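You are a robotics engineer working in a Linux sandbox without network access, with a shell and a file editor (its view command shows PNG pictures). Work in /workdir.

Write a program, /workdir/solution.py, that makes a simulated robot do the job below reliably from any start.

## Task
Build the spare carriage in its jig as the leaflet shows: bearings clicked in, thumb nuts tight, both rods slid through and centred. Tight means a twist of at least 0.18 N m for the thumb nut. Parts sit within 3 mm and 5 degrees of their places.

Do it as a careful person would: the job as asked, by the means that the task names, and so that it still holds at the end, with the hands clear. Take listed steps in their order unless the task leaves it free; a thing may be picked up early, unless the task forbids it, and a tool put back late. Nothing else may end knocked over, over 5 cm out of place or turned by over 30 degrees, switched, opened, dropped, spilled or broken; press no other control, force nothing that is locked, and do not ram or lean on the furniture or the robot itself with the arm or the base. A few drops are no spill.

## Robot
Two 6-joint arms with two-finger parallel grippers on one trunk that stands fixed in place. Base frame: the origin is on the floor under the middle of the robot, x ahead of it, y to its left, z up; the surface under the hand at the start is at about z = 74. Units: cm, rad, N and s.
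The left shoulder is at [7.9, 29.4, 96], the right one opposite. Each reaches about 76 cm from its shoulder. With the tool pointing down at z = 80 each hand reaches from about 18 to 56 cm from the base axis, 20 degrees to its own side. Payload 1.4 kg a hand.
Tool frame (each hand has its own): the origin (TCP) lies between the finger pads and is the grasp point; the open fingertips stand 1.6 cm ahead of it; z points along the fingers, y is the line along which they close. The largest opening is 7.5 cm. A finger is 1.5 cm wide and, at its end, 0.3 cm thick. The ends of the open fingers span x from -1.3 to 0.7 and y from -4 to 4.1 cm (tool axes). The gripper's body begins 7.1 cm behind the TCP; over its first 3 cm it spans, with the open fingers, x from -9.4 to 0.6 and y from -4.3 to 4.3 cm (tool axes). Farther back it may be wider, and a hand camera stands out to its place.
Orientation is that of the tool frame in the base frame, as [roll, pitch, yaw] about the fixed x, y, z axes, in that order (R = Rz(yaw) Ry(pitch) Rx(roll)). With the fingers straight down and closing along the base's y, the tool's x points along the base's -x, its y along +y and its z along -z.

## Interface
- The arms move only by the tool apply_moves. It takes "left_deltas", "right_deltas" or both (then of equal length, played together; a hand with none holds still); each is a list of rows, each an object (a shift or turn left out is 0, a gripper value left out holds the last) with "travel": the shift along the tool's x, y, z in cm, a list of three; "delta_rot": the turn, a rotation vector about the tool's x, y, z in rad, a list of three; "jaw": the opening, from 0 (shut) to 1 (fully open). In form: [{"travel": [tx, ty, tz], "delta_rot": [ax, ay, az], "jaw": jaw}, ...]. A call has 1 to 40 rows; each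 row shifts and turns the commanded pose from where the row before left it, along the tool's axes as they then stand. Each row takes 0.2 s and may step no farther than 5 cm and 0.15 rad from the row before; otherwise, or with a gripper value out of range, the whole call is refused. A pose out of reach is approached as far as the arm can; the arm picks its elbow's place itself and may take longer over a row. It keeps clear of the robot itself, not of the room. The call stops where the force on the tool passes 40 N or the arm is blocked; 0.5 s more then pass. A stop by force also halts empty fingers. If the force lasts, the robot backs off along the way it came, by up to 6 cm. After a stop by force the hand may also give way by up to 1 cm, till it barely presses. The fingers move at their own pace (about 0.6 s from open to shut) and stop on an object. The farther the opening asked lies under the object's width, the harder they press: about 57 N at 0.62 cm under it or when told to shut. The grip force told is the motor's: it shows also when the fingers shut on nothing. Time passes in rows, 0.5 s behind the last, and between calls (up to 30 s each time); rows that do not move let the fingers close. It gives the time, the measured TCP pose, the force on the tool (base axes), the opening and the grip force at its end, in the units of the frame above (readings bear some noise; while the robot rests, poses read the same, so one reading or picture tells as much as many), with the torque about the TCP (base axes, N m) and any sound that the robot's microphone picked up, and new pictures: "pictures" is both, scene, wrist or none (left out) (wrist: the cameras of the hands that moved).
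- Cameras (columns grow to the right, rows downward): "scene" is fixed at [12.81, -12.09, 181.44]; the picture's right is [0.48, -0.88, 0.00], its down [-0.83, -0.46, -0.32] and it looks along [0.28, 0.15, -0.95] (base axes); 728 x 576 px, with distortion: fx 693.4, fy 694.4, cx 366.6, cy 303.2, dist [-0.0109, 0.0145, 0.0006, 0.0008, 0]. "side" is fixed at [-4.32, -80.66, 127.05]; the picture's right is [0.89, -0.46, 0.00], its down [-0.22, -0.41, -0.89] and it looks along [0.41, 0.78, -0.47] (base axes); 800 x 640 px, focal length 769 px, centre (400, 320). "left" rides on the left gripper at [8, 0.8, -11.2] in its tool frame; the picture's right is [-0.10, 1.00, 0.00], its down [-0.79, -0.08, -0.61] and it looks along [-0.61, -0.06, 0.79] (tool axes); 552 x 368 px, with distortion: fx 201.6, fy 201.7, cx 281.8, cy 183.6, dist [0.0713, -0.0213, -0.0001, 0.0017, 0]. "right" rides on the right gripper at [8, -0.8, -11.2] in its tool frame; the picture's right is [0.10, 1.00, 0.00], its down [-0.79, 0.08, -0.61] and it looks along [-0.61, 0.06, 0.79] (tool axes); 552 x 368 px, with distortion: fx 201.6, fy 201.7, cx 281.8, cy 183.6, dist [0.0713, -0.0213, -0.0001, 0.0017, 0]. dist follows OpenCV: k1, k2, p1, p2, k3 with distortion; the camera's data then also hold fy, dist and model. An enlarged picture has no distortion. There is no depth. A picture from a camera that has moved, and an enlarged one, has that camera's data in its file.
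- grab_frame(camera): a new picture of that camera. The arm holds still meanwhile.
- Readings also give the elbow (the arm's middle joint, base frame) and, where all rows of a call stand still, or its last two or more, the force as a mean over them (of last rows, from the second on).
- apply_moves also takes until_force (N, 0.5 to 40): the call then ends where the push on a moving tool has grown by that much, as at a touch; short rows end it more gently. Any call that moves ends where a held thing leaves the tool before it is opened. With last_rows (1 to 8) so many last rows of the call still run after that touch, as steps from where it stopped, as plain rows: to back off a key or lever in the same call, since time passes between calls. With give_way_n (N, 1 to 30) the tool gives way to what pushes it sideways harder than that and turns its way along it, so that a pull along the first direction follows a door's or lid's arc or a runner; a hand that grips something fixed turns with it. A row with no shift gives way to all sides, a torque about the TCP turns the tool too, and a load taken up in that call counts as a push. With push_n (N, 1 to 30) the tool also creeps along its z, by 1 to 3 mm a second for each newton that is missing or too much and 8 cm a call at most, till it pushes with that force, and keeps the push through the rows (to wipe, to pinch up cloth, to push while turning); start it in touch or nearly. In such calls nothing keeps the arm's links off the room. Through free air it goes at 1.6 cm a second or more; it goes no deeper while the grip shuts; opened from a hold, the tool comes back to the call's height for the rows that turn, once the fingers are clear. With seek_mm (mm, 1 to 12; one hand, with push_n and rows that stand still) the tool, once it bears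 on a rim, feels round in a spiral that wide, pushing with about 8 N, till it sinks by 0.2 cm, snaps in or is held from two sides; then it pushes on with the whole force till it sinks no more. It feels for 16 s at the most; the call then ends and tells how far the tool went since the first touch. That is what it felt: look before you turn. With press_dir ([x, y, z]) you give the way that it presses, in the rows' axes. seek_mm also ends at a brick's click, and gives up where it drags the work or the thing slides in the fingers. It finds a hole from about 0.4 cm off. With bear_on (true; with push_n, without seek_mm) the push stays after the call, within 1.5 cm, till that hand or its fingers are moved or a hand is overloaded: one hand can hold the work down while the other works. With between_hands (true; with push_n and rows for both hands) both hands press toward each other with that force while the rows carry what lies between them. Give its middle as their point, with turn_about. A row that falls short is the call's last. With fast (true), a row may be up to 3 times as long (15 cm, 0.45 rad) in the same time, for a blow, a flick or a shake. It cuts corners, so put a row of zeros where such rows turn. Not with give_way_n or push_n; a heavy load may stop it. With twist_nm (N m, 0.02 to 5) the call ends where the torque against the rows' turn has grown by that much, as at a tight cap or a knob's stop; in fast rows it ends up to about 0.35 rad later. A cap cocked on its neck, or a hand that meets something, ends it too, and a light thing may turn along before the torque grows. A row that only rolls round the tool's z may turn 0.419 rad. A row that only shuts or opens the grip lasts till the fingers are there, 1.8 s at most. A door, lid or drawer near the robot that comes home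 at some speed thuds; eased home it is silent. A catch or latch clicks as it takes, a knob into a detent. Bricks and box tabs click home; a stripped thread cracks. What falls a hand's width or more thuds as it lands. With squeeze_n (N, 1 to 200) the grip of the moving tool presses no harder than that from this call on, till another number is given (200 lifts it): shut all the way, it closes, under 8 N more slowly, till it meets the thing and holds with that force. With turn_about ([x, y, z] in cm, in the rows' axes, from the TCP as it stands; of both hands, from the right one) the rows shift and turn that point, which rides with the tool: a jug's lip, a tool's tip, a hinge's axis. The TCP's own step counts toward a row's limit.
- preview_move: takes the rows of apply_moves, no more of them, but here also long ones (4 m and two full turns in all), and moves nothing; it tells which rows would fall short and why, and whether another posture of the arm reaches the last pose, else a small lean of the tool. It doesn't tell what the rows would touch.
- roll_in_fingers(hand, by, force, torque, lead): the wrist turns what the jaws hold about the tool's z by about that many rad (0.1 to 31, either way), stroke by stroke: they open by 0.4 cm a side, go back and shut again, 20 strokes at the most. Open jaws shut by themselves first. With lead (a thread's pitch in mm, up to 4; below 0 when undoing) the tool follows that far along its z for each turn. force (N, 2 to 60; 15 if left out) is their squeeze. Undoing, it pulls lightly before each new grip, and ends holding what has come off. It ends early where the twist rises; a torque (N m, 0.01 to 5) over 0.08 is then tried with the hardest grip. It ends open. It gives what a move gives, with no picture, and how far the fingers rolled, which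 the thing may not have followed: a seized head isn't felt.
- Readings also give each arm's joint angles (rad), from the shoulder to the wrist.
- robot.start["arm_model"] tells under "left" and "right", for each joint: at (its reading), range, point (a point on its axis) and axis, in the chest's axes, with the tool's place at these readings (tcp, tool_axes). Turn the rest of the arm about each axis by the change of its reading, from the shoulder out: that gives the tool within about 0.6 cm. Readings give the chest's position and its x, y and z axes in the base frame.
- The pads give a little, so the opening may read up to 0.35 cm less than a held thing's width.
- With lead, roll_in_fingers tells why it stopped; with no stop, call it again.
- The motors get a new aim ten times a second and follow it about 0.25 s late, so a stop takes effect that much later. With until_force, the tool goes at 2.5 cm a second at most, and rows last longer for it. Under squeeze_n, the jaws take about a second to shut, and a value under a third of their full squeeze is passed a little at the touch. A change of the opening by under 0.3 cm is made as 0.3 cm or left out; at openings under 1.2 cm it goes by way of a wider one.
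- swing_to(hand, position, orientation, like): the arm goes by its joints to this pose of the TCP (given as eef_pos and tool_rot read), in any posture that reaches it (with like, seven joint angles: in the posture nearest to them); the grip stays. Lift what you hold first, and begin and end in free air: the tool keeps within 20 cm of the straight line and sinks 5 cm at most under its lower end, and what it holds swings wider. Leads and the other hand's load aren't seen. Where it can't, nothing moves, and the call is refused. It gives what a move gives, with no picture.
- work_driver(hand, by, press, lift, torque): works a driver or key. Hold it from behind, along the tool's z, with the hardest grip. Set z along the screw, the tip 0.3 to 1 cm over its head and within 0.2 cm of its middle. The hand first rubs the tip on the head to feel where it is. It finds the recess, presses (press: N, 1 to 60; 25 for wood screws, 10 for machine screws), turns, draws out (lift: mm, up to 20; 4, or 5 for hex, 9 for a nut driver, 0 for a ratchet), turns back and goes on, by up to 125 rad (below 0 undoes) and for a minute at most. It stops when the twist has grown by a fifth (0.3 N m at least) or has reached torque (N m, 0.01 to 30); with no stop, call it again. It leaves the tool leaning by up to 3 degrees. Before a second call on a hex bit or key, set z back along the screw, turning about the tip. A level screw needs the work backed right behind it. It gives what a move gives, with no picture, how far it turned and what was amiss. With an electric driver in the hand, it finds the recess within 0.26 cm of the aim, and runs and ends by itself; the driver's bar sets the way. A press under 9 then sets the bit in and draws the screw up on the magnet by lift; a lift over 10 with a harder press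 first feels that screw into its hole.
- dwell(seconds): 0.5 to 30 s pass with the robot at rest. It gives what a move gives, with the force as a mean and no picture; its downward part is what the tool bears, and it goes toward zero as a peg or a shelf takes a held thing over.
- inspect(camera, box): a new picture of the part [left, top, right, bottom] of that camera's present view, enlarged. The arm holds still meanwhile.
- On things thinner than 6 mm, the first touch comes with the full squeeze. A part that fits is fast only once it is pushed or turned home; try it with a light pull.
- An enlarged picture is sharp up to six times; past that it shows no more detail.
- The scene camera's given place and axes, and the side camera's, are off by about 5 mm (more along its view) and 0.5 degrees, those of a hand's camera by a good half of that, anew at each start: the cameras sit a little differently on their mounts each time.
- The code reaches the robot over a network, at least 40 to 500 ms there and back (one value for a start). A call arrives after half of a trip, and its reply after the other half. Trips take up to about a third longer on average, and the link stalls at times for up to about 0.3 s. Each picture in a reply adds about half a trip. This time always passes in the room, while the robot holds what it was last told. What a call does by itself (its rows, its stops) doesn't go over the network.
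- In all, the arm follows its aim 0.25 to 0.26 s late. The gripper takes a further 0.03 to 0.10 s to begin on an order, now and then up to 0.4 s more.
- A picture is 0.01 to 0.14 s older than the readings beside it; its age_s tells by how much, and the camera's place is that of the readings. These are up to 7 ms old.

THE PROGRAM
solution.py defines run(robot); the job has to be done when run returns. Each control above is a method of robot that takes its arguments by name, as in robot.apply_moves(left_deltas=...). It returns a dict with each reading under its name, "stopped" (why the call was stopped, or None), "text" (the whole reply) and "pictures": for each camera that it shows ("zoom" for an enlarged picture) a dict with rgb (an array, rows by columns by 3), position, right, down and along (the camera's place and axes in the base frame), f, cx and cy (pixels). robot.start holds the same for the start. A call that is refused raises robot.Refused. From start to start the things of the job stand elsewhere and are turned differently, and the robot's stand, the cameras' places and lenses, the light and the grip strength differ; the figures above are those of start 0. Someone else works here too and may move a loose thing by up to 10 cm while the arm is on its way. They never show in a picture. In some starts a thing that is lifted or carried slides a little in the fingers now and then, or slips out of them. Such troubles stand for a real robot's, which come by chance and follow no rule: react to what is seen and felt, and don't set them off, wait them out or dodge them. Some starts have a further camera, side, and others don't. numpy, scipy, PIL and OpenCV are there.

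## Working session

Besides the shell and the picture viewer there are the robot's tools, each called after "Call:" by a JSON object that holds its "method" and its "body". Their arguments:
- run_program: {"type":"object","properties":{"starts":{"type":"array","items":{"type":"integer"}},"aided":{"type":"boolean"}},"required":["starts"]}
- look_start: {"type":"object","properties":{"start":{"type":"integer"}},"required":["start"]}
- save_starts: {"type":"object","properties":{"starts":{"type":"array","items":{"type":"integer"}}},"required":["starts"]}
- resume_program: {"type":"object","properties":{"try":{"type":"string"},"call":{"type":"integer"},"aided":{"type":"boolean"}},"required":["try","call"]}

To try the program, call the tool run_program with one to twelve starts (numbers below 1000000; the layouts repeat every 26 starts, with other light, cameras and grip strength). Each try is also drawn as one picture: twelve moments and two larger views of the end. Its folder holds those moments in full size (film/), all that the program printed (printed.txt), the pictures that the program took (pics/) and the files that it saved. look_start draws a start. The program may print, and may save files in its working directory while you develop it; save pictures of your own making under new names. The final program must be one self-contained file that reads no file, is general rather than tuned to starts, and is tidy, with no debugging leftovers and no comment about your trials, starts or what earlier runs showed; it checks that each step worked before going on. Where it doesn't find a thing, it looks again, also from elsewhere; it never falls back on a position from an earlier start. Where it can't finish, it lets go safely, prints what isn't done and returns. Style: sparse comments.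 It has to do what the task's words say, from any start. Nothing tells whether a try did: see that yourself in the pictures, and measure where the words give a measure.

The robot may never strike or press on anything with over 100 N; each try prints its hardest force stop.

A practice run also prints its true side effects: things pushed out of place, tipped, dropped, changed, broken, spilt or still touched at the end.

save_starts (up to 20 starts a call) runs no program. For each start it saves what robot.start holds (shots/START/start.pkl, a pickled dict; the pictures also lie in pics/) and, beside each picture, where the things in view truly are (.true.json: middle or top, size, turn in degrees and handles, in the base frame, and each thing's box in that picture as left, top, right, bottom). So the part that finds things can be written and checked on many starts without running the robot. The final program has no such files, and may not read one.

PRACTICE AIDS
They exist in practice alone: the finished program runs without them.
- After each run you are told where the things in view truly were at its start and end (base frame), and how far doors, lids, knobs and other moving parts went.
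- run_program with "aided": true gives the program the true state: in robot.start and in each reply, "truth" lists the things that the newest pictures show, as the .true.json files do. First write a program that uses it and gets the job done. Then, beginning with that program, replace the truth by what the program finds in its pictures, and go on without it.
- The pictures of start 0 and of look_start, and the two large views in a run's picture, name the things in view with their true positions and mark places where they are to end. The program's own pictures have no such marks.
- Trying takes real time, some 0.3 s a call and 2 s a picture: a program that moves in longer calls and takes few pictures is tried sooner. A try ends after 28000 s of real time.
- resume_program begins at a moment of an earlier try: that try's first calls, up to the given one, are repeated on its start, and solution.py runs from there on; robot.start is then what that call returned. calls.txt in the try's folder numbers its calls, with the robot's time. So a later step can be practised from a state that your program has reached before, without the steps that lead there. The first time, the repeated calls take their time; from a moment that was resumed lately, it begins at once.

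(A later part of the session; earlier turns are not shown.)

```bash
cd /workdir; cat src/i_job.py
```

```text
# ---------------------------------------------------------------- building

# The leaflet's steps, in the carriage's axes.
STEPS = ([(BEARING, Pose(ALONG, clip)) for clip in CLIPS]
         + [(IDLER, Pose(p=[x, y, 1.0])) for x, y, _ in PINS]
         + [(SPACER, Pose(p=[x, y, 1.0])) for x, y, _ in STUDS]
         + [(COVER, Pose(p=[0, 0, 2.25]))]
         + [(NUT, Pose(p=[x, y, 3.15])) for x, y, _ in STUDS]
         + [(ROD, Pose(ALONG, [x, 0, 1.05])) for x in (4.2, -4.2)])
TIGHT = 0.38         # N m as read: the twist asked for, the wrist's friction and a margin
FIRM = 0.22          # N m as read: more than a running nut takes
ROD_GATE = -7.6      # a rod's offset from centred when its tip meets the second bearing


class Job(Fetcher):
    def aligned(self, arm, seat):
        """The tool's pose with the held thing at its seat, turned no more than that needs."""
        held = arm.pose() @ arm.hold
        if arm.held.kind is not COVER:
            axis = held.R[:, 2]
            seat = Pose(rot(swing(axis, seat.R[:, 2] * np.sign(axis @ seat.R[:, 2]))) @ held.R, seat.p)
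        return seat @ arm.hold.inv()

    def register(self, arm, guide):
        """Measures the held thing and the carriage from where the hand stands; guide: the points that matter."""
        kind, held = arm.held.kind, (arm.pose() @ arm.hold)(arm.held.kind.points * 1.15)
        close = arm.look_at(guide if kind is ROD else np.vstack([held, guide]), kind.zoom)
        wide = arm.look_at(self.jig(footprint(0 * UP, 7.5)))
        self.measure_held(arm, [close, arm.look_at(held)] if kind is ROD else [close])
        pose = arm.camera().inv() @ self.jig
        fit = Fit([wide, close], self.assembly(), pose, stiffness(0.25, 0.006), self.occluders(arm, close) + [(STAND, pose)],
                  reaches=(9, 5, 2.5))
        note('register', fit.support, fit.count, (arm.camera() @ fit.pose)(self.jig.inv()(guide.mean(0))) - guide.mean(0), twist(self.jig, arm.camera() @ fit.pose)[3:] * 57); snap('reg', fit, [wide, close])  #DBG
        if fit.support > 0.55:
            arm.anchor(self.jig, fit.pose)

    def line_up(self, arm, seat):
        """Brings the held thing just above its guide; gives the tool's pose with the thing seated."""
        entry = ENTRY[arm.held.kind]
        for _ in range(3):
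            self.register(arm, footprint(seat.p + (entry - 1) * UP, 1.2, 0.6))
            tool = self.aligned(arm, seat)
            miss = arm.miss(tool.moved(entry * UP), arm.hold.p)
            note('line up', miss)  #DBG
            if norm(miss[:2]) < 0.35:
                break
            if miss[2] > -0.3:
                self.rise(arm, miss[2] + 1.2, 0.5)
            arm.move(tool.moved((entry + 1.2) * UP), 0.5)
        arm.move(tool.moved((entry + 0.5) * UP), 0.5)
        return tool

    def hover(self, arm, seat):
        entry = ENTRY[arm.held.kind]
        self.travel(arm, seat.moved((3.5 + max(entry, 1.6)) * UP) @ arm.hold.inv())
        self.sight(arm)
        self.measure_held(arm)
        arm.move(self.aligned(arm, seat).moved((entry + 1.6) * UP), 1.0)

    def lay_in(self, arm, seat):
        """Lowers a bearing onto its clip; where it stands on the clip's end, tries anew."""
        self.hover(arm, seat)
        for other in self.arms:
            other.heard = ""
        for _ in range(3):
            tool = self.line_up(arm, seat)
            arm.settle(tool.moved(0.9 * UP), arm.hold.p, 0.08)
            arm.move(tool.moved(0.45 * UP), 0.3, free=False)
            arm.settle(tool.moved(0.45 * UP), arm.hold.p, 0.12, 2)
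            arm.move(tool, 0.3, free=False)
            miss = arm.miss(tool, arm.hold.p)
            note('on clip', miss)  #DBG
            if miss[2] > -0.45 and norm(miss[:2]) < 0.25:
                break
            arm.move(tool.moved(1.4 * UP), 0.5, free=False)
        else:
            arm.move(tool, 0.3, free=False)
        return True

    def slip_on(self, arm, seat):
        """Lowers a bored thing over its pin or studs; where it stands on their tips, tries a little aside."""
        self.hover(arm, seat)
        kind, entry = arm.held.kind, ENTRY[arm.held.kind]
        out = unit(arm.camera().R[:, 2] * (1, 1, 0))
        for ahead, aside in ((0, 0), (0, 0), (0.13, 0), (-0.13, 0), (0, 0.12), (0, -0.12), (0.26, 0), (-0.26, 0)):
            tool = self.line_up(arm, seat).moved(ahead * out + aside * cross(UP, out))
            foot = arm.hold.p - arm.pose().R[2] * kind.half
            arm.settle(tool.moved((entry + 0.3) * UP), foot, 0.05)
            note('lined', arm.miss(tool.moved((entry + 0.3) * UP), foot))  #DBG
            arm.move(tool.moved((entry - 0.8) * UP), 0.25, free=False)
            note('entering', (ahead, aside), arm.miss(tool.moved(entry * UP), foot))  #DBG
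            if arm.miss(tool.moved(entry * UP), foot)[2] > 0.33:
                if kind is NUT:
                    self.turn(arm, seat.p, -0.9)
                    arm.press(0 * UP, 2)
                else:
                    arm.move(Pose(arm.pose().R, vec(*arm.pose().p[:2], tool.p[2] + 0.1)), 0.5, free=False)
                    note('down', arm.miss(tool, foot))  #DBG
                return True
            arm.move(tool.moved((entry + 0.9) * UP), 0.5, free=False)
        return False

    def thread(self, arm, seat):
        """Slides the held rod through the first bearing and into the second."""
        axis = seat.R[:, 2]
        mouth, at = seat.p - 4.8 * axis, lambda depth: self.aligned(arm, seat).moved((depth - ENTRY[ROD]) * axis)
        self.travel(arm, seat.moved(-(ENTRY[ROD] + 3) * axis + 5 * UP) @ arm.hold.inv())
        self.sight(arm)
        self.measure_held(arm)
        arm.move(arm.reachable(at(-3)), 1.0)
        arm.move(at(-1.2), 0.6)
        self.register(arm, footprint(mouth - 0.5 * axis, 1.6))
        for up, aside in ((0, 0), (0, 0), (0.15, 0), (-0.15, 0), (0.3, 0), (-0.3, 0), (0, 0.13), (0, -0.13), (0.45, 0), (-0.45, 0)):
            arm.settle(at(-0.8), arm.hold(10 * UP), 0.1, 3)
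            self.register(arm, footprint(mouth - 0.5 * axis, 1.6))
            tip, shift = arm.hold(10 * UP), up * UP + aside * cross(axis, UP)
            note('line up', arm.miss(at(-0.8), tip), twist(arm.pose(), at(-0.8))[3:] * 57)  #DBG
            arm.settle(at(-0.45).moved(shift), tip, 0.05)
            note('lined', arm.miss(at(-0.45).moved(shift), tip))  #DBG
            arm.move(at(1.3).moved(shift), 0.3, free=False)
            note('entering', (up, aside), arm.miss(at(1.3), tip))  #DBG
            if arm.miss(at(1.3), tip) @ axis < 0.6:
                break
            arm.move(at(-1.3), 0.5, free=False)
        else:
            arm.move(arm.reachable(at(-3)), 0.6)
            self.rise(arm, 4, 1.0)
            return False
        held = arm.pose() @ arm.hold
        lack = cross(axis, arm.miss(at(1.3), tip)) / norm(tip)
        arm.hold = arm.pose().inv() @ held.turned(lack, arm.pose()(TIP))
        self.feed(arm, seat, -ROD_SHORT)
        return True

    def feed(self, arm, place, target):
        """Slides the held rod in its bearings to this offset; stirs it where its tip meets the second one."""
        axis = (arm.pose() @ arm.hold).R[:, 2]
        line = place.turned(math.pi * UP) if axis @ place.R[:, 2] < 0 else place
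        axis, extra = line.R[:, 2], 0.0
        at = lambda offset: self.aligned(arm, line).moved(offset * axis)
        offset = lambda: ((arm.pose() @ arm.hold).p - line.p) @ axis
        with contextlib.suppress(Setback):
            for stir in (0, 0.02, 0.035, 0.05, 0.05):
                if offset() > ROD_GATE + 0.75:
                    break
                arm.move(at(ROD_GATE - 0.7), 0.5, free=False)
                if stir:
                    self.sight(arm)
                ways = [line.R @ level(0.6 * i) * stir * min(1, i / 4, (21 - i) / 4) for i in range(22 if stir else 6)]
                arm.glide([arm.solve(at(ROD_GATE + min(1.4, 0.4 * i - 0.4)).turned(way, line.p - 3.6 * axis))[0]
                           for i, way in enumerate(ways)], free=False)
                note('gate', stir, float(offset()), arm.miss(at(offset()), TIP), np.round(arm.aim - arm.q, 3).tolist())  #DBG
            for _ in range(6 if offset() > ROD_GATE + 0.75 else 0):
                before = target - offset()
                if abs(before) < (0.6 if target else 0.07):
                    break
                arm.move(at(target + extra), 0.4, free=False)
                rest = target - offset()
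                note('fed', float(offset()), arm.miss(at(offset()), TIP), np.round(arm.aim - arm.q, 3).tolist())  #DBG
                extra = np.clip(extra + 0.7 * rest, -1, 1) if rest * before > 0 else 0.0
            arm.press(0 * UP, 2)

    def bring(self, kind, place):
        """Fetches a thing, puts it on its guide and lets go; gives it, or None if it didn't go on."""
        arm, seat = self.fetch(kind, place)
        checkpoint(self, 'held', arm=arm.side, seat=seat)  #DBG
        if not {BEARING: self.lay_in, ROD: self.thread}.get(kind, self.slip_on)(arm, seat):
            self.set_down(arm, place)
            return None
        return self.let_go(arm)

    def check(self, thing, place):
        """Looks whether a thing has slid down to its seat; one that is seen to hang counts as loose."""
        seen = self.seen_at(self.busy, thing.kind, place, (0, 0.5, 1.0))
        if seen and seen.p[2] > place.p[2] + 0.4:
            self.sight(self.busy)
            seen = self.seen_at(self.busy, thing.kind, place, (0, 0.5, 1.0))
        thing.pose = seen or place
        return thing.pose.p[2] < place.p[2] + 0.4

    def click(self, thing, place):
        """Presses a bearing home with the shut fingertips, till it snaps."""
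        room, point, choices = self.room(thing), vec(0.3, 0, 2.27), []
        for arm, yaw, tilt in itertools.product(self.arms, (0, -15, 15, -30, 30), TILTS[TILTS > 0]):
            R = self.jig.R @ tool_axes(yaw * RAD, tilt)
            tool = Pose(R, place.p - R @ point)
            ease = room.ease(arm, tool, (0.0,), lift=2.5)
            if ease is not None:
                far = norm(place.p - arm.kin.base)
                choices.append((ease - 0.5 * tilt - 0.01 * abs(yaw) - 0.5 * (arm is not self.busy) - 0.2 * max(0, far - 54), arm, tool))
        snapped = lambda: any("snap" in a.heard for a in self.arms)
        for _ in range(2):
            seen = self.seen_at(self.busy, BEARING, place, (0, 0.4))
            thing.pose = seen or place
            if snapped() or not choices or seen and (abs(seen.R[2, 2]) > 0.075 or norm((seen.p - place.p)[:2]) > 0.4):
                break
            _, arm, tool = best(choices)
            note('click', arm.side, math.degrees(math.acos(-tool.R[2, 2])), float(norm(place.p - arm.kin.base)))  #DBG
            self.travel(arm, tool.moved(3.5 * UP), 0.0)
            self.sight(arm)
            arm.move(tool.moved(0.8 * UP))
            arm.settle(tool.moved(0.7 * UP), point, 0.1, 3)
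            arm.move(tool.moved(0.1 * UP), 0.3, free=False)
            with contextlib.suppress(Setback):
                for force in (6, 14, 16, 18, 20, 22, 24, 26):
                    arm.press(force * arm.easiest(-UP, 12 * RAD), 3)
                    note('press', force, arm.heard, arm.miss(tool, point), arm.reply[arm.side + '_ft_force'])  #DBG
                    if snapped():
                        break
            arm.press(0 * UP, 3)
            self.rise(arm, 4)
            if snapped():
                break
        return snapped()

    def turning(self, room, arm, centres):
        """The tilt and the range of headings that give the longest clockwise stroke on a nut."""
        out = centres[0] - arm.kin.base
        headings, choices = math.atan2(out[1], out[0]) + np.arange(100, -101, -10) * RAD, []
        for tilt in np.arange(0, 46, 5) * RAD:
            free = [all(room.ease(arm, nut_grip(c, heading, tilt), (3.6,), 0.25, 2, 0.4) is not None for c in centres)
                    for heading in headings]
            runs, n = ndimage.label(free)
            for k in range(n):
                span = headings[runs == k + 1]
                choices.append((span[0] - span[-1] - 1.5 * tilt, arm, tilt, span[0], span[-1]))
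        return best(choices)

    def turn(self, arm, centre, angle):
        """Turns the gripped nut about its stud, bearing down on it all the while; tells whether it then resists."""
        start, resists = arm.pose(), True
        with contextlib.suppress(Setback):
            arm.glide(arm.arc(start, angle, centre), -3.0 * UP, push=True)
            resists = arm.reply[arm.side + "_moment"][2] > FIRM
        note('turn', float(angle), resists, 'did', twist(start, arm.pose())[3:], 'at', arm.pose()(start.inv()(centre)) - centre, arm.reply[arm.side + '_moment'], float(arm.width))  #DBG
        return resists

    def tighten(self, arm, centre):
        """Turns the gripped nut on in small steps; tells whether it then bears the full twist."""
        start, twists = arm.pose(), []
        for step in range(1, 15):
            with contextlib.suppress(Setback):
                arm.glide([arm.solve(start.turned(-0.04 * step * UP, centre))[0]], -2.0 * UP, push=True)
            twists.append(arm.reply[arm.side + "_moment"][2])
            if np.sum(np.array(twists) > TIGHT) == 3 or step > 3 and max(twists[-2:]) < FIRM:
                break
        note('tighten', np.array(twists))  #DBG
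        return np.sum(np.array(twists) > TIGHT) >= 2

    def screw_down(self, nut, place):
        """Runs a nut down its stud, stroke by stroke, and tightens it."""
        room = self.room(nut, *self.loose(CARRIAGE))
        plans = [self.turning(room, a, [place.p, place.p + 0.6 * UP]) for a in self.arms]
        if not any(plans):
            raise Stuck("the nut can't be turned")
        _, arm, tilt, first, last = best([(p[0] + 0.4 * (p[1] is self.busy), *p[1:]) for p in plans if p])
        note('strokes', arm.side, math.degrees(tilt), math.degrees(first), math.degrees(last))  #DBG
        height, near = min(nut.pose.p[2] - place.p[2], 0.7), False
        self.travel(arm, nut_grip(place.p, first, tilt).moved(4.5 * UP), 3.8)
        self.sight(arm)
        arm.move(nut_grip(place.p, first, tilt).moved(2 * UP))
        for _ in range(math.ceil(75 / (first - last))):
            seen = self.seen_at(arm, NUT, place, (height, height + 0.3, height - 0.3))
            height = np.clip(seen.p[2] - place.p[2] if seen else height - 0.02 * (first - last), 0, 1.2)
            nut.pose = place.moved(height * UP)
            tool = nut_grip(nut.pose.p, first, tilt)
            if arm.pose().gap(tool)[0] > 0.6:
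                arm.move(tool, 0.5)
            arm.settle(tool, TIP, 0.15, 2)
            arm.shut(45)
            note('regrip', arm.miss(tool, TIP), float(arm.width))  #DBG
            gone = arm.width < 2
            tight = not gone and near and self.tighten(arm, nut.pose.p)
            heading = lambda: (first + last) / 2 + twist(nut_grip(nut.pose.p, (first + last) / 2, tilt), arm.pose())[5]
            if not gone and not tight:
                near = self.turn(arm, nut.pose.p, last - heading()) or height < 0.15
            arm.press(0 * UP, 2)
            arm.open(3.8)
            if gone or tight:
                self.rise(arm, 4, 1.0)
                return tight
            now = heading()
            arm.glide(arm.arc(nut_grip(nut.pose.p, now, tilt), first - now, nut.pose.p))
        raise Stuck("a nut does not get tight")

    def shift_rod(self, rod, place):
        """Takes a rod in the bearings by one end and slides it to the middle."""
        room, choices, stroke = self.room(rod), [], place.p - rod.pose.p
        for arm, grip in itertools.product(self.arms, rod_grips(rod, (5, 20, 35), (18.4,))):
            eases = []
            for share in np.linspace(0, 1, 2 + int(norm(stroke) / 1.5)):
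                eases.append(room.ease(arm, grip.tool.moved(share * stroke), (2.2, 0.8), lift=2.5))
                if eases[-1] is None:
                    break
            else:
                choices.append((min(eases) - 0.3 * grip.cost + 0.5 * (arm is self.busy), arm, grip.tool))
        if not choices:
            raise Stuck("a rod's end can't be reached")
        _, arm, tool = best(choices)
        note('shift', arm.side, tool.R[:, 2], stroke)  #DBG
        self.travel(arm, tool.moved(3.5 * UP), 2.2)
        self.sight(arm)
        arm.move(tool.moved(1.8 * UP))
        arm.settle(tool.moved(1.7 * UP), TIP, 0.12, 3)
        arm.move(tool, 0.5, free=False)
        self.sight(arm)
        arm.settle(tool, TIP, 0.12, 3)
        note('at grip', arm.miss(tool, TIP))  #DBG
        arm.shut(30)
        note('shut', float(arm.width))  #DBG
        if arm.width > 0.4:
            axis = place.R[:, 2] * np.sign(place.R[:, 2] @ (rod.pose.p - tool.p))
            arm.held, arm.gripped, arm.hold = rod, arm.width, arm.pose().inv() @ Pose(about(axis), rod.pose.p)
            self.feed(arm, place, 0.0)
            self.let_go(arm, 1.0)
        self.rise(arm, 4, 1.0)

    def rod_ends(self, arm, pose, span):
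        """How far those ends of a rod in the bearings that are seen clearly lie from this pose."""
        shifts = []
        for end in (-1, 1):
            pic = arm.look_at(footprint(pose(10 * end * UP), span + 0.6))
            others = [pic.hand, (STAND + self.assembly(), pic.pose.inv() @ self.jig)]
            shift, clearness = rod_end([pic], pic.pose.inv() @ pose, others, end, span)
            note('  end', end, span, float(shift), float(clearness))  #DBG
            shifts += [shift] * bool(clearness > 32 / span ** 2 and abs(shift) < span - 0.1)
        return shifts

    def rod_offset(self, place, guess):
        """How far along its axis a rod in the bearings is seen from centred, or None."""
        arm, looks = self.busy, 0
        for tilt, height in ((15, 6.5), (25, 9), (35, 7), (20, 7.5), (10, 10), (45, 9), (5, 8), (30, 11)):
            view = arm.reachable(Pose(self.jig.R @ tool_axes(0, tilt * RAD), place.p + height * UP))
            if arm.solve(view)[1] > 0.05:
                self.travel(arm, view, 0.0)
                self.sight(arm)
                looks += 1
                shifts = self.rod_ends(arm, place @ Pose(p=guess * UP), 2.0)
                if len(shifts) == 2 and np.ptp(shifts) < 0.5 or len(shifts) == 1 and looks > 2:
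                    return guess + np.mean(shifts)
                if not shifts:
                    guess += np.mean(self.rod_ends(arm, place @ Pose(p=guess * UP), 8.0) or [-guess])
        return None

    def centre(self, rod, place):
        """Slides a rod through its bearings till both ends stand out alike."""
        believed = lambda: (rod.pose.p - place.p) @ place.R[:, 2]
        offset = believed()
        for _ in range(5):
            rod.pose = place @ Pose(p=offset * UP)
            self.shift_rod(rod, place)
            offset = self.rod_offset(place, believed())
            note('offset', offset)  #DBG
            if offset is None:
                self.things.remove(rod)
                return False
            if abs(offset) < 0.16:
                break
        if abs(offset) > 0.3:
            raise Stuck("a rod could not be centred")
        return True

    def mount(self, kind, place):
        finish, thing = {BEARING: self.click, NUT: self.screw_down, ROD: self.centre}.get(kind, self.check), None
        stopped = False
        for _ in range(10):
            try:
                if stopped:
                    stopped = False
                    self.recover()
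                thing = thing or self.bring(kind, place)
                if thing:
                    self.rise(self.busy, 4, 1.0)
                    checkpoint(self, 'let go', thing=thing)  #DBG
                    if finish(thing, place):
                        thing.pose, thing.mounted = place, True
                        return
                    note('NOT DONE', kind.name)  #DBG
                thing = None
            except Setback as setback:
                note('SETBACK', str(setback))  #DBG
                stopped = True
        raise Stuck("the " + kind.name + " could not be put in")

    def build(self):
        self.survey()
        for kind, pose in STEPS:
            self.mount(kind, self.jig @ pose)
        self.park(self.busy)

    def give_up(self):
        """Sets down what a hand holds, and takes the hands away."""
        if self.busy:
            self.recover()
            if self.busy.held:
                self.set_down(self.busy, self.jig)
            self.park(self.busy)


def run(robot):
    job = Job(robot)
    try:
        job.build()
    except (Stuck, Setback, robot.Refused) as trouble:
        lacking = ", ".join(f"{job.lacking(kind)} x {kind.name}" for kind in COUNTS if job.lacking(kind))
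        print(f"Stopped: {trouble}. Not in place: {lacking or 'nothing'}.")
        with contextlib.suppress(Stuck, Setback, robot.Refused):
            job.give_up()
```

```bash
cd /workdir; cat src/c_models.py src/d_arm.py
```

```text
# ---------------------------------------------------------------- the things

# Carriage axes: origin in the middle of the base plate's top, the rods along y.
DECK = TABLE + 2.3
ALONG = about(vec(0, 1, 0))
CORNERS = [(1, 1), (1, -1), (-1, 1), (-1, -1)]
CLIPS = [vec(4.2 * sx, 3.6 * sy, 1.05) for sx, sy in CORNERS]
PINS = [vec(1.3 * sx, 1.7 * sy, 1.9) for sx, sy in CORNERS]
STUDS = [vec(0, 4.8 * sy, 3.6) for sy in (1, -1)]


def disc(radius, z, material, x=0.0, y=0.0):
    return cylinder(radius, z - 0.002, z + 0.002, ANY, material, n=16, x=x, y=y)


def jig_solids():
    label = prism(oblong(-7.36, 0, 0.01, 3.7), -1.95, -0.85, SKIP)
    stand = [prism(oblong(0, 0, 7.35, 7.9), -2.3, -0.5, WOOD), label]
    plate = [prism(oblong(0, 0, 5.6, 6.2, 0.4), -0.5, 0, DARK, GOLD)]
    for (sx, sy), (x, y, _), (px, py, top) in zip(CORNERS, CLIPS, PINS):
        stand += [prism(oblong(6.12 * sx, 1.4 * sy, 0.47, 0.59), -0.5, -0.07, DARK),
                  prism(oblong(2.4 * sx, 6.71 * sy, 0.99, 0.46), -0.5, -0.07, DARK)]
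        plate += [prism(oblong(x, y, 1.1, 1.55), 0, 0.3, DARK),
                  cylinder(0.45, 0, 0.3, STEEL, n=12, x=px, y=py),
                  cylinder(0.25, 0.3, top - 0.18, STEEL, n=12, x=px, y=py),
                  cylinder(0.25, top - 0.18, top, STEEL, n=12, x=px, y=py, top=0.16)]
        for s in (1, -1):
            plate += [prism(oblong(x + 0.96 * s, y, 0.13, 0.5), 0.3, 1.23, DARK),
                      prism(oblong(x, y + 1.4 * s, 0.6, 0.14), 0.3, 0.55, DARK)]
    for x, y, top in STUDS:
        plate += [cylinder(0.3, 0, top - 0.14, STEEL, n=12, y=y),
                  cylinder(0.3, top - 0.14, top, STEEL, n=12, y=y, top=0.21)]
    return stand, plate


STAND, PLATE = jig_solids()
JIG = STAND + PLATE


class Kind:
    """A shape; a round part has its axis along z."""

    def __init__(self, name, solids, radius=0.0, half=0.0, zoom=6.0):
        self.name, self.solids, self.radius, self.half, self.zoom = name, solids, radius, half, zoom
        points = []
        for s in solids:
            step = max(0.22, np.ptp(s.corners, axis=0).max() / 45)
            points += [np.linspace(a, b, 2 + int(norm(b - a) / step)) for a, b in s.corners[s.edges[:, :2]]]
        points = np.vstack(points)
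        self.points = points[np.unique(np.round(points / 0.17), axis=0, return_index=True)[1]]
        self.slabs = [s for s in solids if np.sort(np.ptp(s.corners, axis=0))[1] > 2]

    def extent(self, axis):
        """How far the part reaches below its middle."""
        return self.half * abs(axis[2]) + self.radius * math.hypot(axis[0], axis[1])


class Thing:
    def __init__(self, kind, pose, merit=0.0):
        self.kind, self.pose, self.merit = kind, pose, merit
        self.mounted = False


def blocks(name, material, *boxes):
    return Kind(name, [prism(oblong(*box[:4]), *box[4:], material) for box in boxes])


BEARING = Kind("bearing", [cylinder(0.75, -1.19, 1.19, STEEL), disc(0.57, 1.2, DARK), disc(0.57, -1.2, DARK)], 0.75, 1.2)
IDLER = Kind("idler", [cylinder(0.9, 0.55, 0.7, BLUE, creased=True), cylinder(0.62, -0.55, 0.55, BLUE),
                       cylinder(0.9, -0.7, -0.55, BLUE, creased=True)], 0.9, 0.7)
SPACER = Kind("spacer", [cylinder(0.7, -0.98, 0.98, WHITE, creased=True)], 0.7, 1.0)
NUT = Kind("nut", [cylinder(1.272, -0.21, 0.61, BRASS), cylinder(0.67, -0.65, -0.21, BRASS),
                   disc(0.327, 0.65, ANY), disc(0.327, -0.65, ANY)], 1.3, 0.65, zoom=3.3)
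ROD = Kind("rod", [cylinder(0.4, -9.9, 9.9, STEEL, n=16)]
           + [cylinder(0.4, 9.9 * s, 10 * s, STEEL, WHITE, n=16, top=0.31) for s in (1, -1)], 0.4, 10.0)
COVER = Kind("cover", [prism(oblong(0, 0, 2.5, 6.2, 0.5), -0.25, 0.25, DARK, GOLD)]
             + [disc(0.33, 0.25, DARK, y=y) for y in (4.8, -4.8)])
SMALL = BEARING, IDLER, SPACER, NUT
COUNTS = {BEARING: 4, IDLER: 4, SPACER: 2, COVER: 1, NUT: 2, ROD: 2}
CARRIAGE, HOLDER = Kind("carriage", PLATE), Kind("jig", STAND)
BOARD = Kind("parts board", [prism(oblong(0, 0, 7, 10), 0, 0.8, WOOD)] + [
    solid for y in (-7.2, -2.4, 2.4, 7.2) for peg, ridge in ((4.7, -3.5), (0.1, -5.3))
    for solid in (cylinder(0.2, 0.8, 1.4, STEEL, n=8, x=peg, y=y), prism(oblong(ridge, y, 0.15, 0.6), 0.8, 1.15, WOOD))])
ROD_REST = blocks("rod rest", WOOD, (0, 0, 4, 6, 0, 0.6), *[(0, y, 3.3, 0.6, 0.6, 1.6) for y in (5, -5)],
                  *[(x, y, 0.15, 0.6, 1.6, 2) for y in (5, -5) for x in (-2.8, -1.6, 1.6, 2.8)])
COVER_REST = blocks("cover rest", WOOD, (0, 0, 2.2, 4.5, 0, 0.5), *[(0, y, 2.9, 0.55, 0, 1.4) for y in (3.7, -3.7)])
PLATFORM = blocks("robot's platform", DARK, (0, 0, 16.3, 43.7, 0, 10.8))
LEAFLET = Kind("leaflet", [Solid(*[[(0, y, 0), (17, y, 25.5), (19, y, 0)] for y in (-21.3, 21.3)], WHITE)])

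# Gripper in tool axes. A finger's sections: z, x of its back, y of its inner and its outer face.
OPENING, FRONT, TIP = 7.5, 0.6, vec(0, 0, 1.2)
SECTIONS = [(1.49, -0.65, -0.02, 0.24), (-1.14, -2.81, 0.03, 0.71), (-4.5, -6.44, 0.45, 2.11)]


def finger_solids(width):
    solids = []
    for s in (1, -1):
        rings = [np.array([(x, s * (width / 2 + y), z) for x, y in
                           ((FRONT, inner), (FRONT, outer), (back, outer), (back, inner))])
                 for z, back, inner, outer in SECTIONS]
        solids += [Solid(a, b, DARK) for a, b in zip(rings, rings[1:])]
    return solids + [prism(oblong(-4.4, 0, 5.1, max(4.3, width / 2 + 2.8)), -8.7, -4.5, SKIP)]


# ---------------------------------------------------------------- one arm

GAINS = vec(80, 80, 80, 10, 10, 10)                       # N m per rad
DRAG = vec(0.005, 0.028, 0.018, 0.023, 0.017, 0.014)      # how far friction holds a joint back
SLACK = vec(3.0, 2.2, 0.4, 0.9, 3.3, 2.1) / 1000          # play between a motor and its link
GRAIN = vec(0.6, 0.8, 1.0, 1.2, 1.5, 3.0) / 1000          # smaller steps are not made
JITTER = 0.08                                             # cm by which each command comes out differently
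# What the motors' readings miss (joint offsets, sag under weight, the stand's place): mean and spread.
USUAL = np.r_[np.zeros(6), -0.008, -0.003, -0.016, 0, np.zeros(3)]
UNKNOWN = np.r_[0.03, 0.025, 0.025, 0.04, 0.04, 0.05, 0.005, 0.005, 0.006, 0.006, 2.0, 2.0, 0.7]
JOINTS = np.arange(6)


class Setback(Exception):
    """A step went wrong and has to be tried anew."""


class Stuck(Exception):
    """The job can't be carried on."""


def twist(a, b):
    """The shift and turn that take pose a to pose b."""
    return np.r_[b.p - a.p, rotvec(b.R @ a.R.T)]


class Arm:
    """Commands joint angles through the tool's rows, ahead of the joints by their friction."""

    def __init__(self, robot, side):
        self.robot, self.side, self.sign = robot, side, 1 if side == "left" else -1
        points = robot.start["arm_model"][side]["point"]
        self.kin = Kinematics(side, vec(*points[0][:2], points[1][2]) + np.round(robot.start["chest position"], 1))
        self.q, self.play = np.delete(robot.start[side + "_joint angles"], 2), np.zeros(6)
        self.heard = ""
        self.read(robot.start)
        self.lens = robot.start["pictures"][side]
        first = Picture(self.lens)
        self.mount = self.eye = self.reading.inv() @ first.pose
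        self.looks, self.tint = 1, table_tint(first, vec(-0.16, -0.2))
        self.errors, self.spread, self.trim = USUAL, np.diag(UNKNOWN ** 2), Pose()
        self.drag = np.array([DRAG, 0 * DRAG, -DRAG])
        self.jaw, self.held, self.hold, self.gripped = OPENING, None, Pose(), 0.0
        self.resume()

    def read(self, reply):
        self.reading = Pose(Rotation.from_euler("xyz", reply[self.side + "_tool_rot"]).as_matrix(),
                            reply[self.side + "_eef_pos"])
        self.follow(self.sharpen(np.delete(reply[self.side + "_joint angles"], 2), self.reading, 0.035, 0.0018))
        self.width, self.stopped = reply[self.side + "_grip_width"], reply["stopped"]
        self.reply = reply
        self.heard += reply.get("heard") or ""

    def sharpen(self, q, pose, shift, turn):
        J, W = self.kin.jacobian(q), stiffness(shift, turn)
        return q + np.linalg.solve(J.T @ W @ J + np.eye(6) / 0.002 ** 2, J.T @ W @ twist(self.kin.forward(q), pose))

    def follow(self, q):
        self.q, self.play = q, np.clip(self.play + q - self.q, -SLACK, SLACK)

    def links(self):
        return self.q - self.play

    def resume(self):
        """Commands the arm to where it stands."""
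        self.aim, here = self.q.copy(), self.kin.forward(self.q)
        with contextlib.suppress(self.robot.Refused):
            self.read(self.robot.swing_to(hand=self.side, position=here.p.tolist(),
                                          orientation=Rotation.from_matrix(here.R).as_euler("xyz").tolist()))
        self.way, self.load = np.zeros(6, int), np.zeros(6)

    def bend(self, q, errors):
        pose, points, axes = self.kin.chain(q)
        masses = np.array([points[2], points[3], pose([-4.4, 0, -12])])
        levers = [(masses[min(j - 1, 2):] - points[j]).sum(0) for j in range(1, 5)]
        weight = [a[0] * r[1] - a[1] * r[0] for a, r in zip(axes[1:5], levers)]
        return errors[:6] + np.r_[0, errors[6:10] * weight / vec(60, 40, 12, 5), 0]

    def model(self, q, errors):
        return self.kin.forward(q + self.bend(q, errors)).moved(errors[10:])

    def pose(self, q=None):
        return self.trim @ self.model(self.links() if q is None else q, self.errors)

    def solve(self, pose):
        """Link angles at which the tool has this pose, and the room left to the arm's limits."""
        bent, reach = self.kin.inverse((self.trim.inv() @ pose).moved(-self.errors[10:]))
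        if reach < 0:
            return bent, reach
        q = bent - self.bend(bent, self.errors)
        straight = (UPPER + FORE) * (1 - math.cos(max(0.0, q[2] - ELBOW_SET) / 2))
        return q, min(reach, straight, 10 * float(np.min(np.minimum(q - LIMITS[:, 0], LIMITS[:, 1] - q))) - 0.3)

    def reachable(self, pose):
        """The pose, drawn toward the shoulder as far as the arm needs."""
        for _ in range(40):
            q, spare = self.solve(pose)
            if spare > 0.08 or q[2] > 0.7:
                break
            pose = pose.moved(0.3 * unit((self.kin.base - pose.p) * (1, 1, 0)))
        return pose

    def holds(self):
        return self.width > self.gripped - 0.45

    def send(self, aims, **options):
        """Runs through these commanded joint angles, a row for each."""
        steps, last = [], self.aim
        for aim in np.clip(aims, LIMITS[:, 0] + vec(0, 0, ELBOW_SET, 0, 0, 0) + 0.005, LIMITS[:, 1] - 0.005):
            shift, turn = self.kin.forward(last).gap(self.kin.forward(aim))
            n = max(1, math.ceil(max(shift / 4.6, turn / 0.14)))
            steps += [last + (aim - last) * (i + 1) / n for i in range(n)]
            last = aim
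        for first in range(0, len(steps), 40):
            poses = [self.kin.forward(q) for q in [self.aim] + steps[first:first + 40]]
            rows = [{"travel": d.p.tolist(), "delta_rot": rotvec(d.R).tolist(), "jaw": self.jaw / OPENING}
                    for d in (a.inv() @ b for a, b in zip(poses, poses[1:]))]
            self.read(self.robot.apply_moves(**{self.side + "_deltas": rows}, **options))
            self.aim, stopped = steps[first + len(rows) - 1], self.stopped
            trace(self, len(rows))  #DBG
            if stopped:
                self.resume()
            if self.held and not self.holds():
                raise Setback("the " + self.held.kind.name + " slipped out")
            if stopped:
                raise Setback(stopped)

    def glide(self, goals, force=None, free=True, rest=1, push=False, **options):
        """Moves the links through these angles, ending with this force (N) on what the tool touches."""
        at, fresh = self.links(), np.zeros(6, bool)
        aim = self.q + (self.drag[0] + self.drag[2]) / 2
        before, load = self.load, np.zeros(6)
        if force is not None:
            load = self.kin.jacobian(goals[-1])[:3].T @ force / 100 / GAINS
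        aims, start = [], self.q
        for i, goal in enumerate(goals):
            moves = np.abs(goal - at) > GRAIN
            self.way = np.where(moves, np.sign(goal - at), self.way).astype(int)
            at, fresh = np.where(moves, goal, at), fresh | moves
            aim = np.where(moves, goal + self.way * SLACK + self.drag[1 - self.way, JOINTS], aim)
            if push:
                load = self.kin.jacobian(goal)[:3].T @ force / 100 / GAINS
            aims.append(aim + before + (load - before) * min(1, (i + 1) / (2 if push else len(goals))))
            self.follow(np.where(moves & (np.abs(goal - goals[-1]) > 0.03), goal + self.way * SLACK, self.q))
        self.load = load
        self.send(aims + aims[-1:] * rest, **options)
        if free and force is None and not before.any() and fresh.any():
            self.feel(np.flatnonzero(fresh), np.abs(self.q - start) < GRAIN / 2)

    def feel(self, moved, stuck):
        """Learns, from how far the moved joints stayed behind, how much they have to be led."""
        way, usual = self.way[moved], DRAG[moved]
        surprise = (self.aim - self.q + 0.002 * self.way * stuck)[moved] - self.drag[1 - way, moved]
        jitter, change = JITTER * np.linalg.pinv(self.kin.jacobian(self.aim))[moved, :3], np.diag((0.3 * usual) ** 2)
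        drag = self.drag[1 - way, moved] + change @ np.linalg.solve(1.55 * change + jitter @ jitter.T, surprise)
        bound = np.minimum(usual + 0.002, 0.025)
        self.drag[1 - way, moved] = way * usual + np.clip(drag - way * usual, -bound, bound)

    def press(self, force, rows=4):
        """Presses with this force on what the tool touches, from the posture in which it stands."""
        load = self.kin.jacobian(self.links())[:3].T @ force / 100 / GAINS
        before, aim = self.aim, self.q + load + DRAG * np.clip(load / DRAG, -1, 1)
        self.load = aim - self.q
        self.send([before + (aim - before) * min(1, (i + 1) / rows) for i in range(rows + 1)])

    def easiest(self, direction, skew):
        """The direction, within an angle of this one, in which a push loads the wrist least."""
        J = self.kin.jacobian(self.links())[:3, 3:].T
        across = about(direction)[:, :2]
        lean = across @ np.linalg.lstsq(J @ across, -J @ direction, rcond=None)[0]
        return direction + unit(lean) * min(norm(lean), math.tan(skew))

    def sweep(self, a, b, step=3.5):
        """Joint angles from a to b, easing off toward the end."""
        shift, angle = self.kin.forward(a).gap(self.kin.forward(b))
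        n = math.ceil(1.4 * max(shift / step, angle / 0.11, np.abs(b - a).max() / 0.15)) + 1
        return [a + (b - a) * s * s * (3 - 2 * s) for s in np.arange(1, n + 1) / n]

    def line(self, a, b, step=1.0):
        """Joint angles along the straight way between two poses."""
        shift, angle = a.gap(b)
        n = max(1, math.ceil(1.3 * max(shift / step, angle / (0.06 * step))))
        return [self.solve(a.toward(b, math.sin(s * math.pi / 2)))[0] for s in np.arange(1, n + 1) / n]

    def arc(self, start, angle, centre):
        """Joint angles that turn the tool from a pose about the upright through a point."""
        pace = np.r_[0.3, 0.7, np.ones(max(0, math.ceil(abs(angle) / 0.13) - 2)), 0.7, 0.3]
        return [self.solve(start.turned(angle * s * UP, centre))[0] for s in np.cumsum(pace) / pace.sum()]

    def move(self, pose, step=1.0, **options):
        self.glide(self.line(self.pose(), pose, step), **options)

    def miss(self, pose, point):
        """What a point of the tool still lacks of its place at this pose."""
        return pose(point) - self.pose()(point)

    def settle(self, pose, point, near=0.035, tries=4):
        """Brings a point of the tool to its place, moving as few joints as will do."""
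        for _ in range(tries):
            here, J = self.pose(), self.kin.jacobian(self.links())
            J[:3] += np.cross(J[3:].T, here.R @ point).T
            weight = 1 / vec(0.02, 0.02, 0.04, 0.006, 0.006, 0.006)
            error = np.r_[self.miss(pose, point), rotvec(pose.R @ here.R.T)] * weight
            if norm(error[:3]) < near / 0.02 and norm(error[3:]) < 3:
                return
            J, choices = J * weight[:, None], []
            for used in itertools.product((False, True), repeat=6):
                step = np.linalg.lstsq(J * used, error, rcond=1e-6)[0]
                step *= np.abs(step) > GRAIN
                noise = GRAIN * np.where(step * self.way < 0, 2.0, 0.6) * (step != 0)
                choices.append((norm(error - J @ step) ** 2 + norm(J * noise) ** 2, step))
            step = min(choices, key=lambda c: c[0])[1]
            if not step.any():
                return
            self.glide([self.links() + step])

    def open(self, width):
        self.held, self.jaw = None, min(width, OPENING)
        self.send([self.aim])

    def shut(self, force):
        self.jaw = 0.0
        self.send([self.aim] * 2, squeeze_n=force)

    def camera(self):
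        return self.pose() @ self.eye

    def box(self, points, zoom):
        """The part of the camera's view that holds these points."""
        lens, local = self.lens, self.camera().inv()(points)
        n = local[:, :2] / np.maximum(local[:, 2:], 1)
        r = np.minimum(np.sum(n * n, 1, keepdims=True), 2.5)
        uv = lens["f"] * n * (1 + lens["dist"][0] * r + lens["dist"][1] * r * r) + [lens["cx"], lens["cy"]]
        size = vec(*lens["rgb"].shape[1::-1])
        lo, hi = np.clip(uv.min(0), 0, size), np.clip(uv.max(0), 0, size)
        half = size / 2 * np.clip(((hi - lo) / size).max(), 1 / zoom, 1)
        middle = np.clip((lo + hi) / 2, half, size - half)
        return np.r_[middle - half, middle + half]

    def look(self, box):
        pic = Picture(self.robot.inspect(camera=self.side, box=np.round(box).astype(int).tolist())["pictures"]["zoom"])
        self.looks += 1
        self.mount = self.mount.toward(self.reading.inv() @ pic.pose, 1 / max(self.looks, 12))
        self.follow(self.sharpen(self.q, pic.pose @ self.mount.inv(), 0.008, 0.0004))
        pic.pose, pic.links, pic.tint = self.camera(), self.links(), self.tint
        pic.hand = finger_solids(self.width), self.eye.inv()
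        keep(self, pic)  #DBG
        return pic

    def look_at(self, points, zoom=6.0):
        return self.look(self.box(points, zoom))

    def find_fingers(self):
        """Measures where the camera sits on the gripper."""
        solids, nominal = finger_solids(self.width), self.mount.inv()
        pic = self.look_at(self.pose()(np.vstack([s.corners for s in solids[:4]])))
        fit = Fit([pic], solids, slide(pic, solids, nominal, (), 25), stiffness(0.3, 0.003), prior=nominal)
        if fit.support > 0.7:
            self.eye = fit.pose.inv()
        return fit.support > 0.7

    def expect(self, place):
        """A fixed thing's pose before the camera, its change with the arm's errors, and its spread."""
        seen = lambda errors: (self.model(self.links(), errors) @ self.eye).inv() @ place
        pose = seen(self.errors)
        H = np.array([twist(pose, seen(self.errors + d)) for d in 1e-4 * np.eye(len(UNKNOWN))]).T / 1e-4
        return pose, H, H @ self.spread @ H.T

    def learn(self, place, fit):
        """Corrects the arm's model by a fitted view of a thing whose place is known."""
        noise = np.linalg.inv(fit.information) + np.linalg.inv(stiffness(0.12, 0.003))
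        before = self.errors
        for _ in range(2):
            pose, H, spread = self.expect(place)
            gain = self.spread @ H.T @ np.linalg.inv(spread + noise)
            self.errors = before + gain @ (twist(pose, fit.pose) + H @ (self.errors - before))
        self.spread = self.spread - gain @ H @ self.spread

    def anchor(self, place, seen):
        """Trims the model, for moves close by, so that a thing seen at this pose is at its place."""
        self.trim = place @ (self.camera() @ seen).inv() @ self.trim
```

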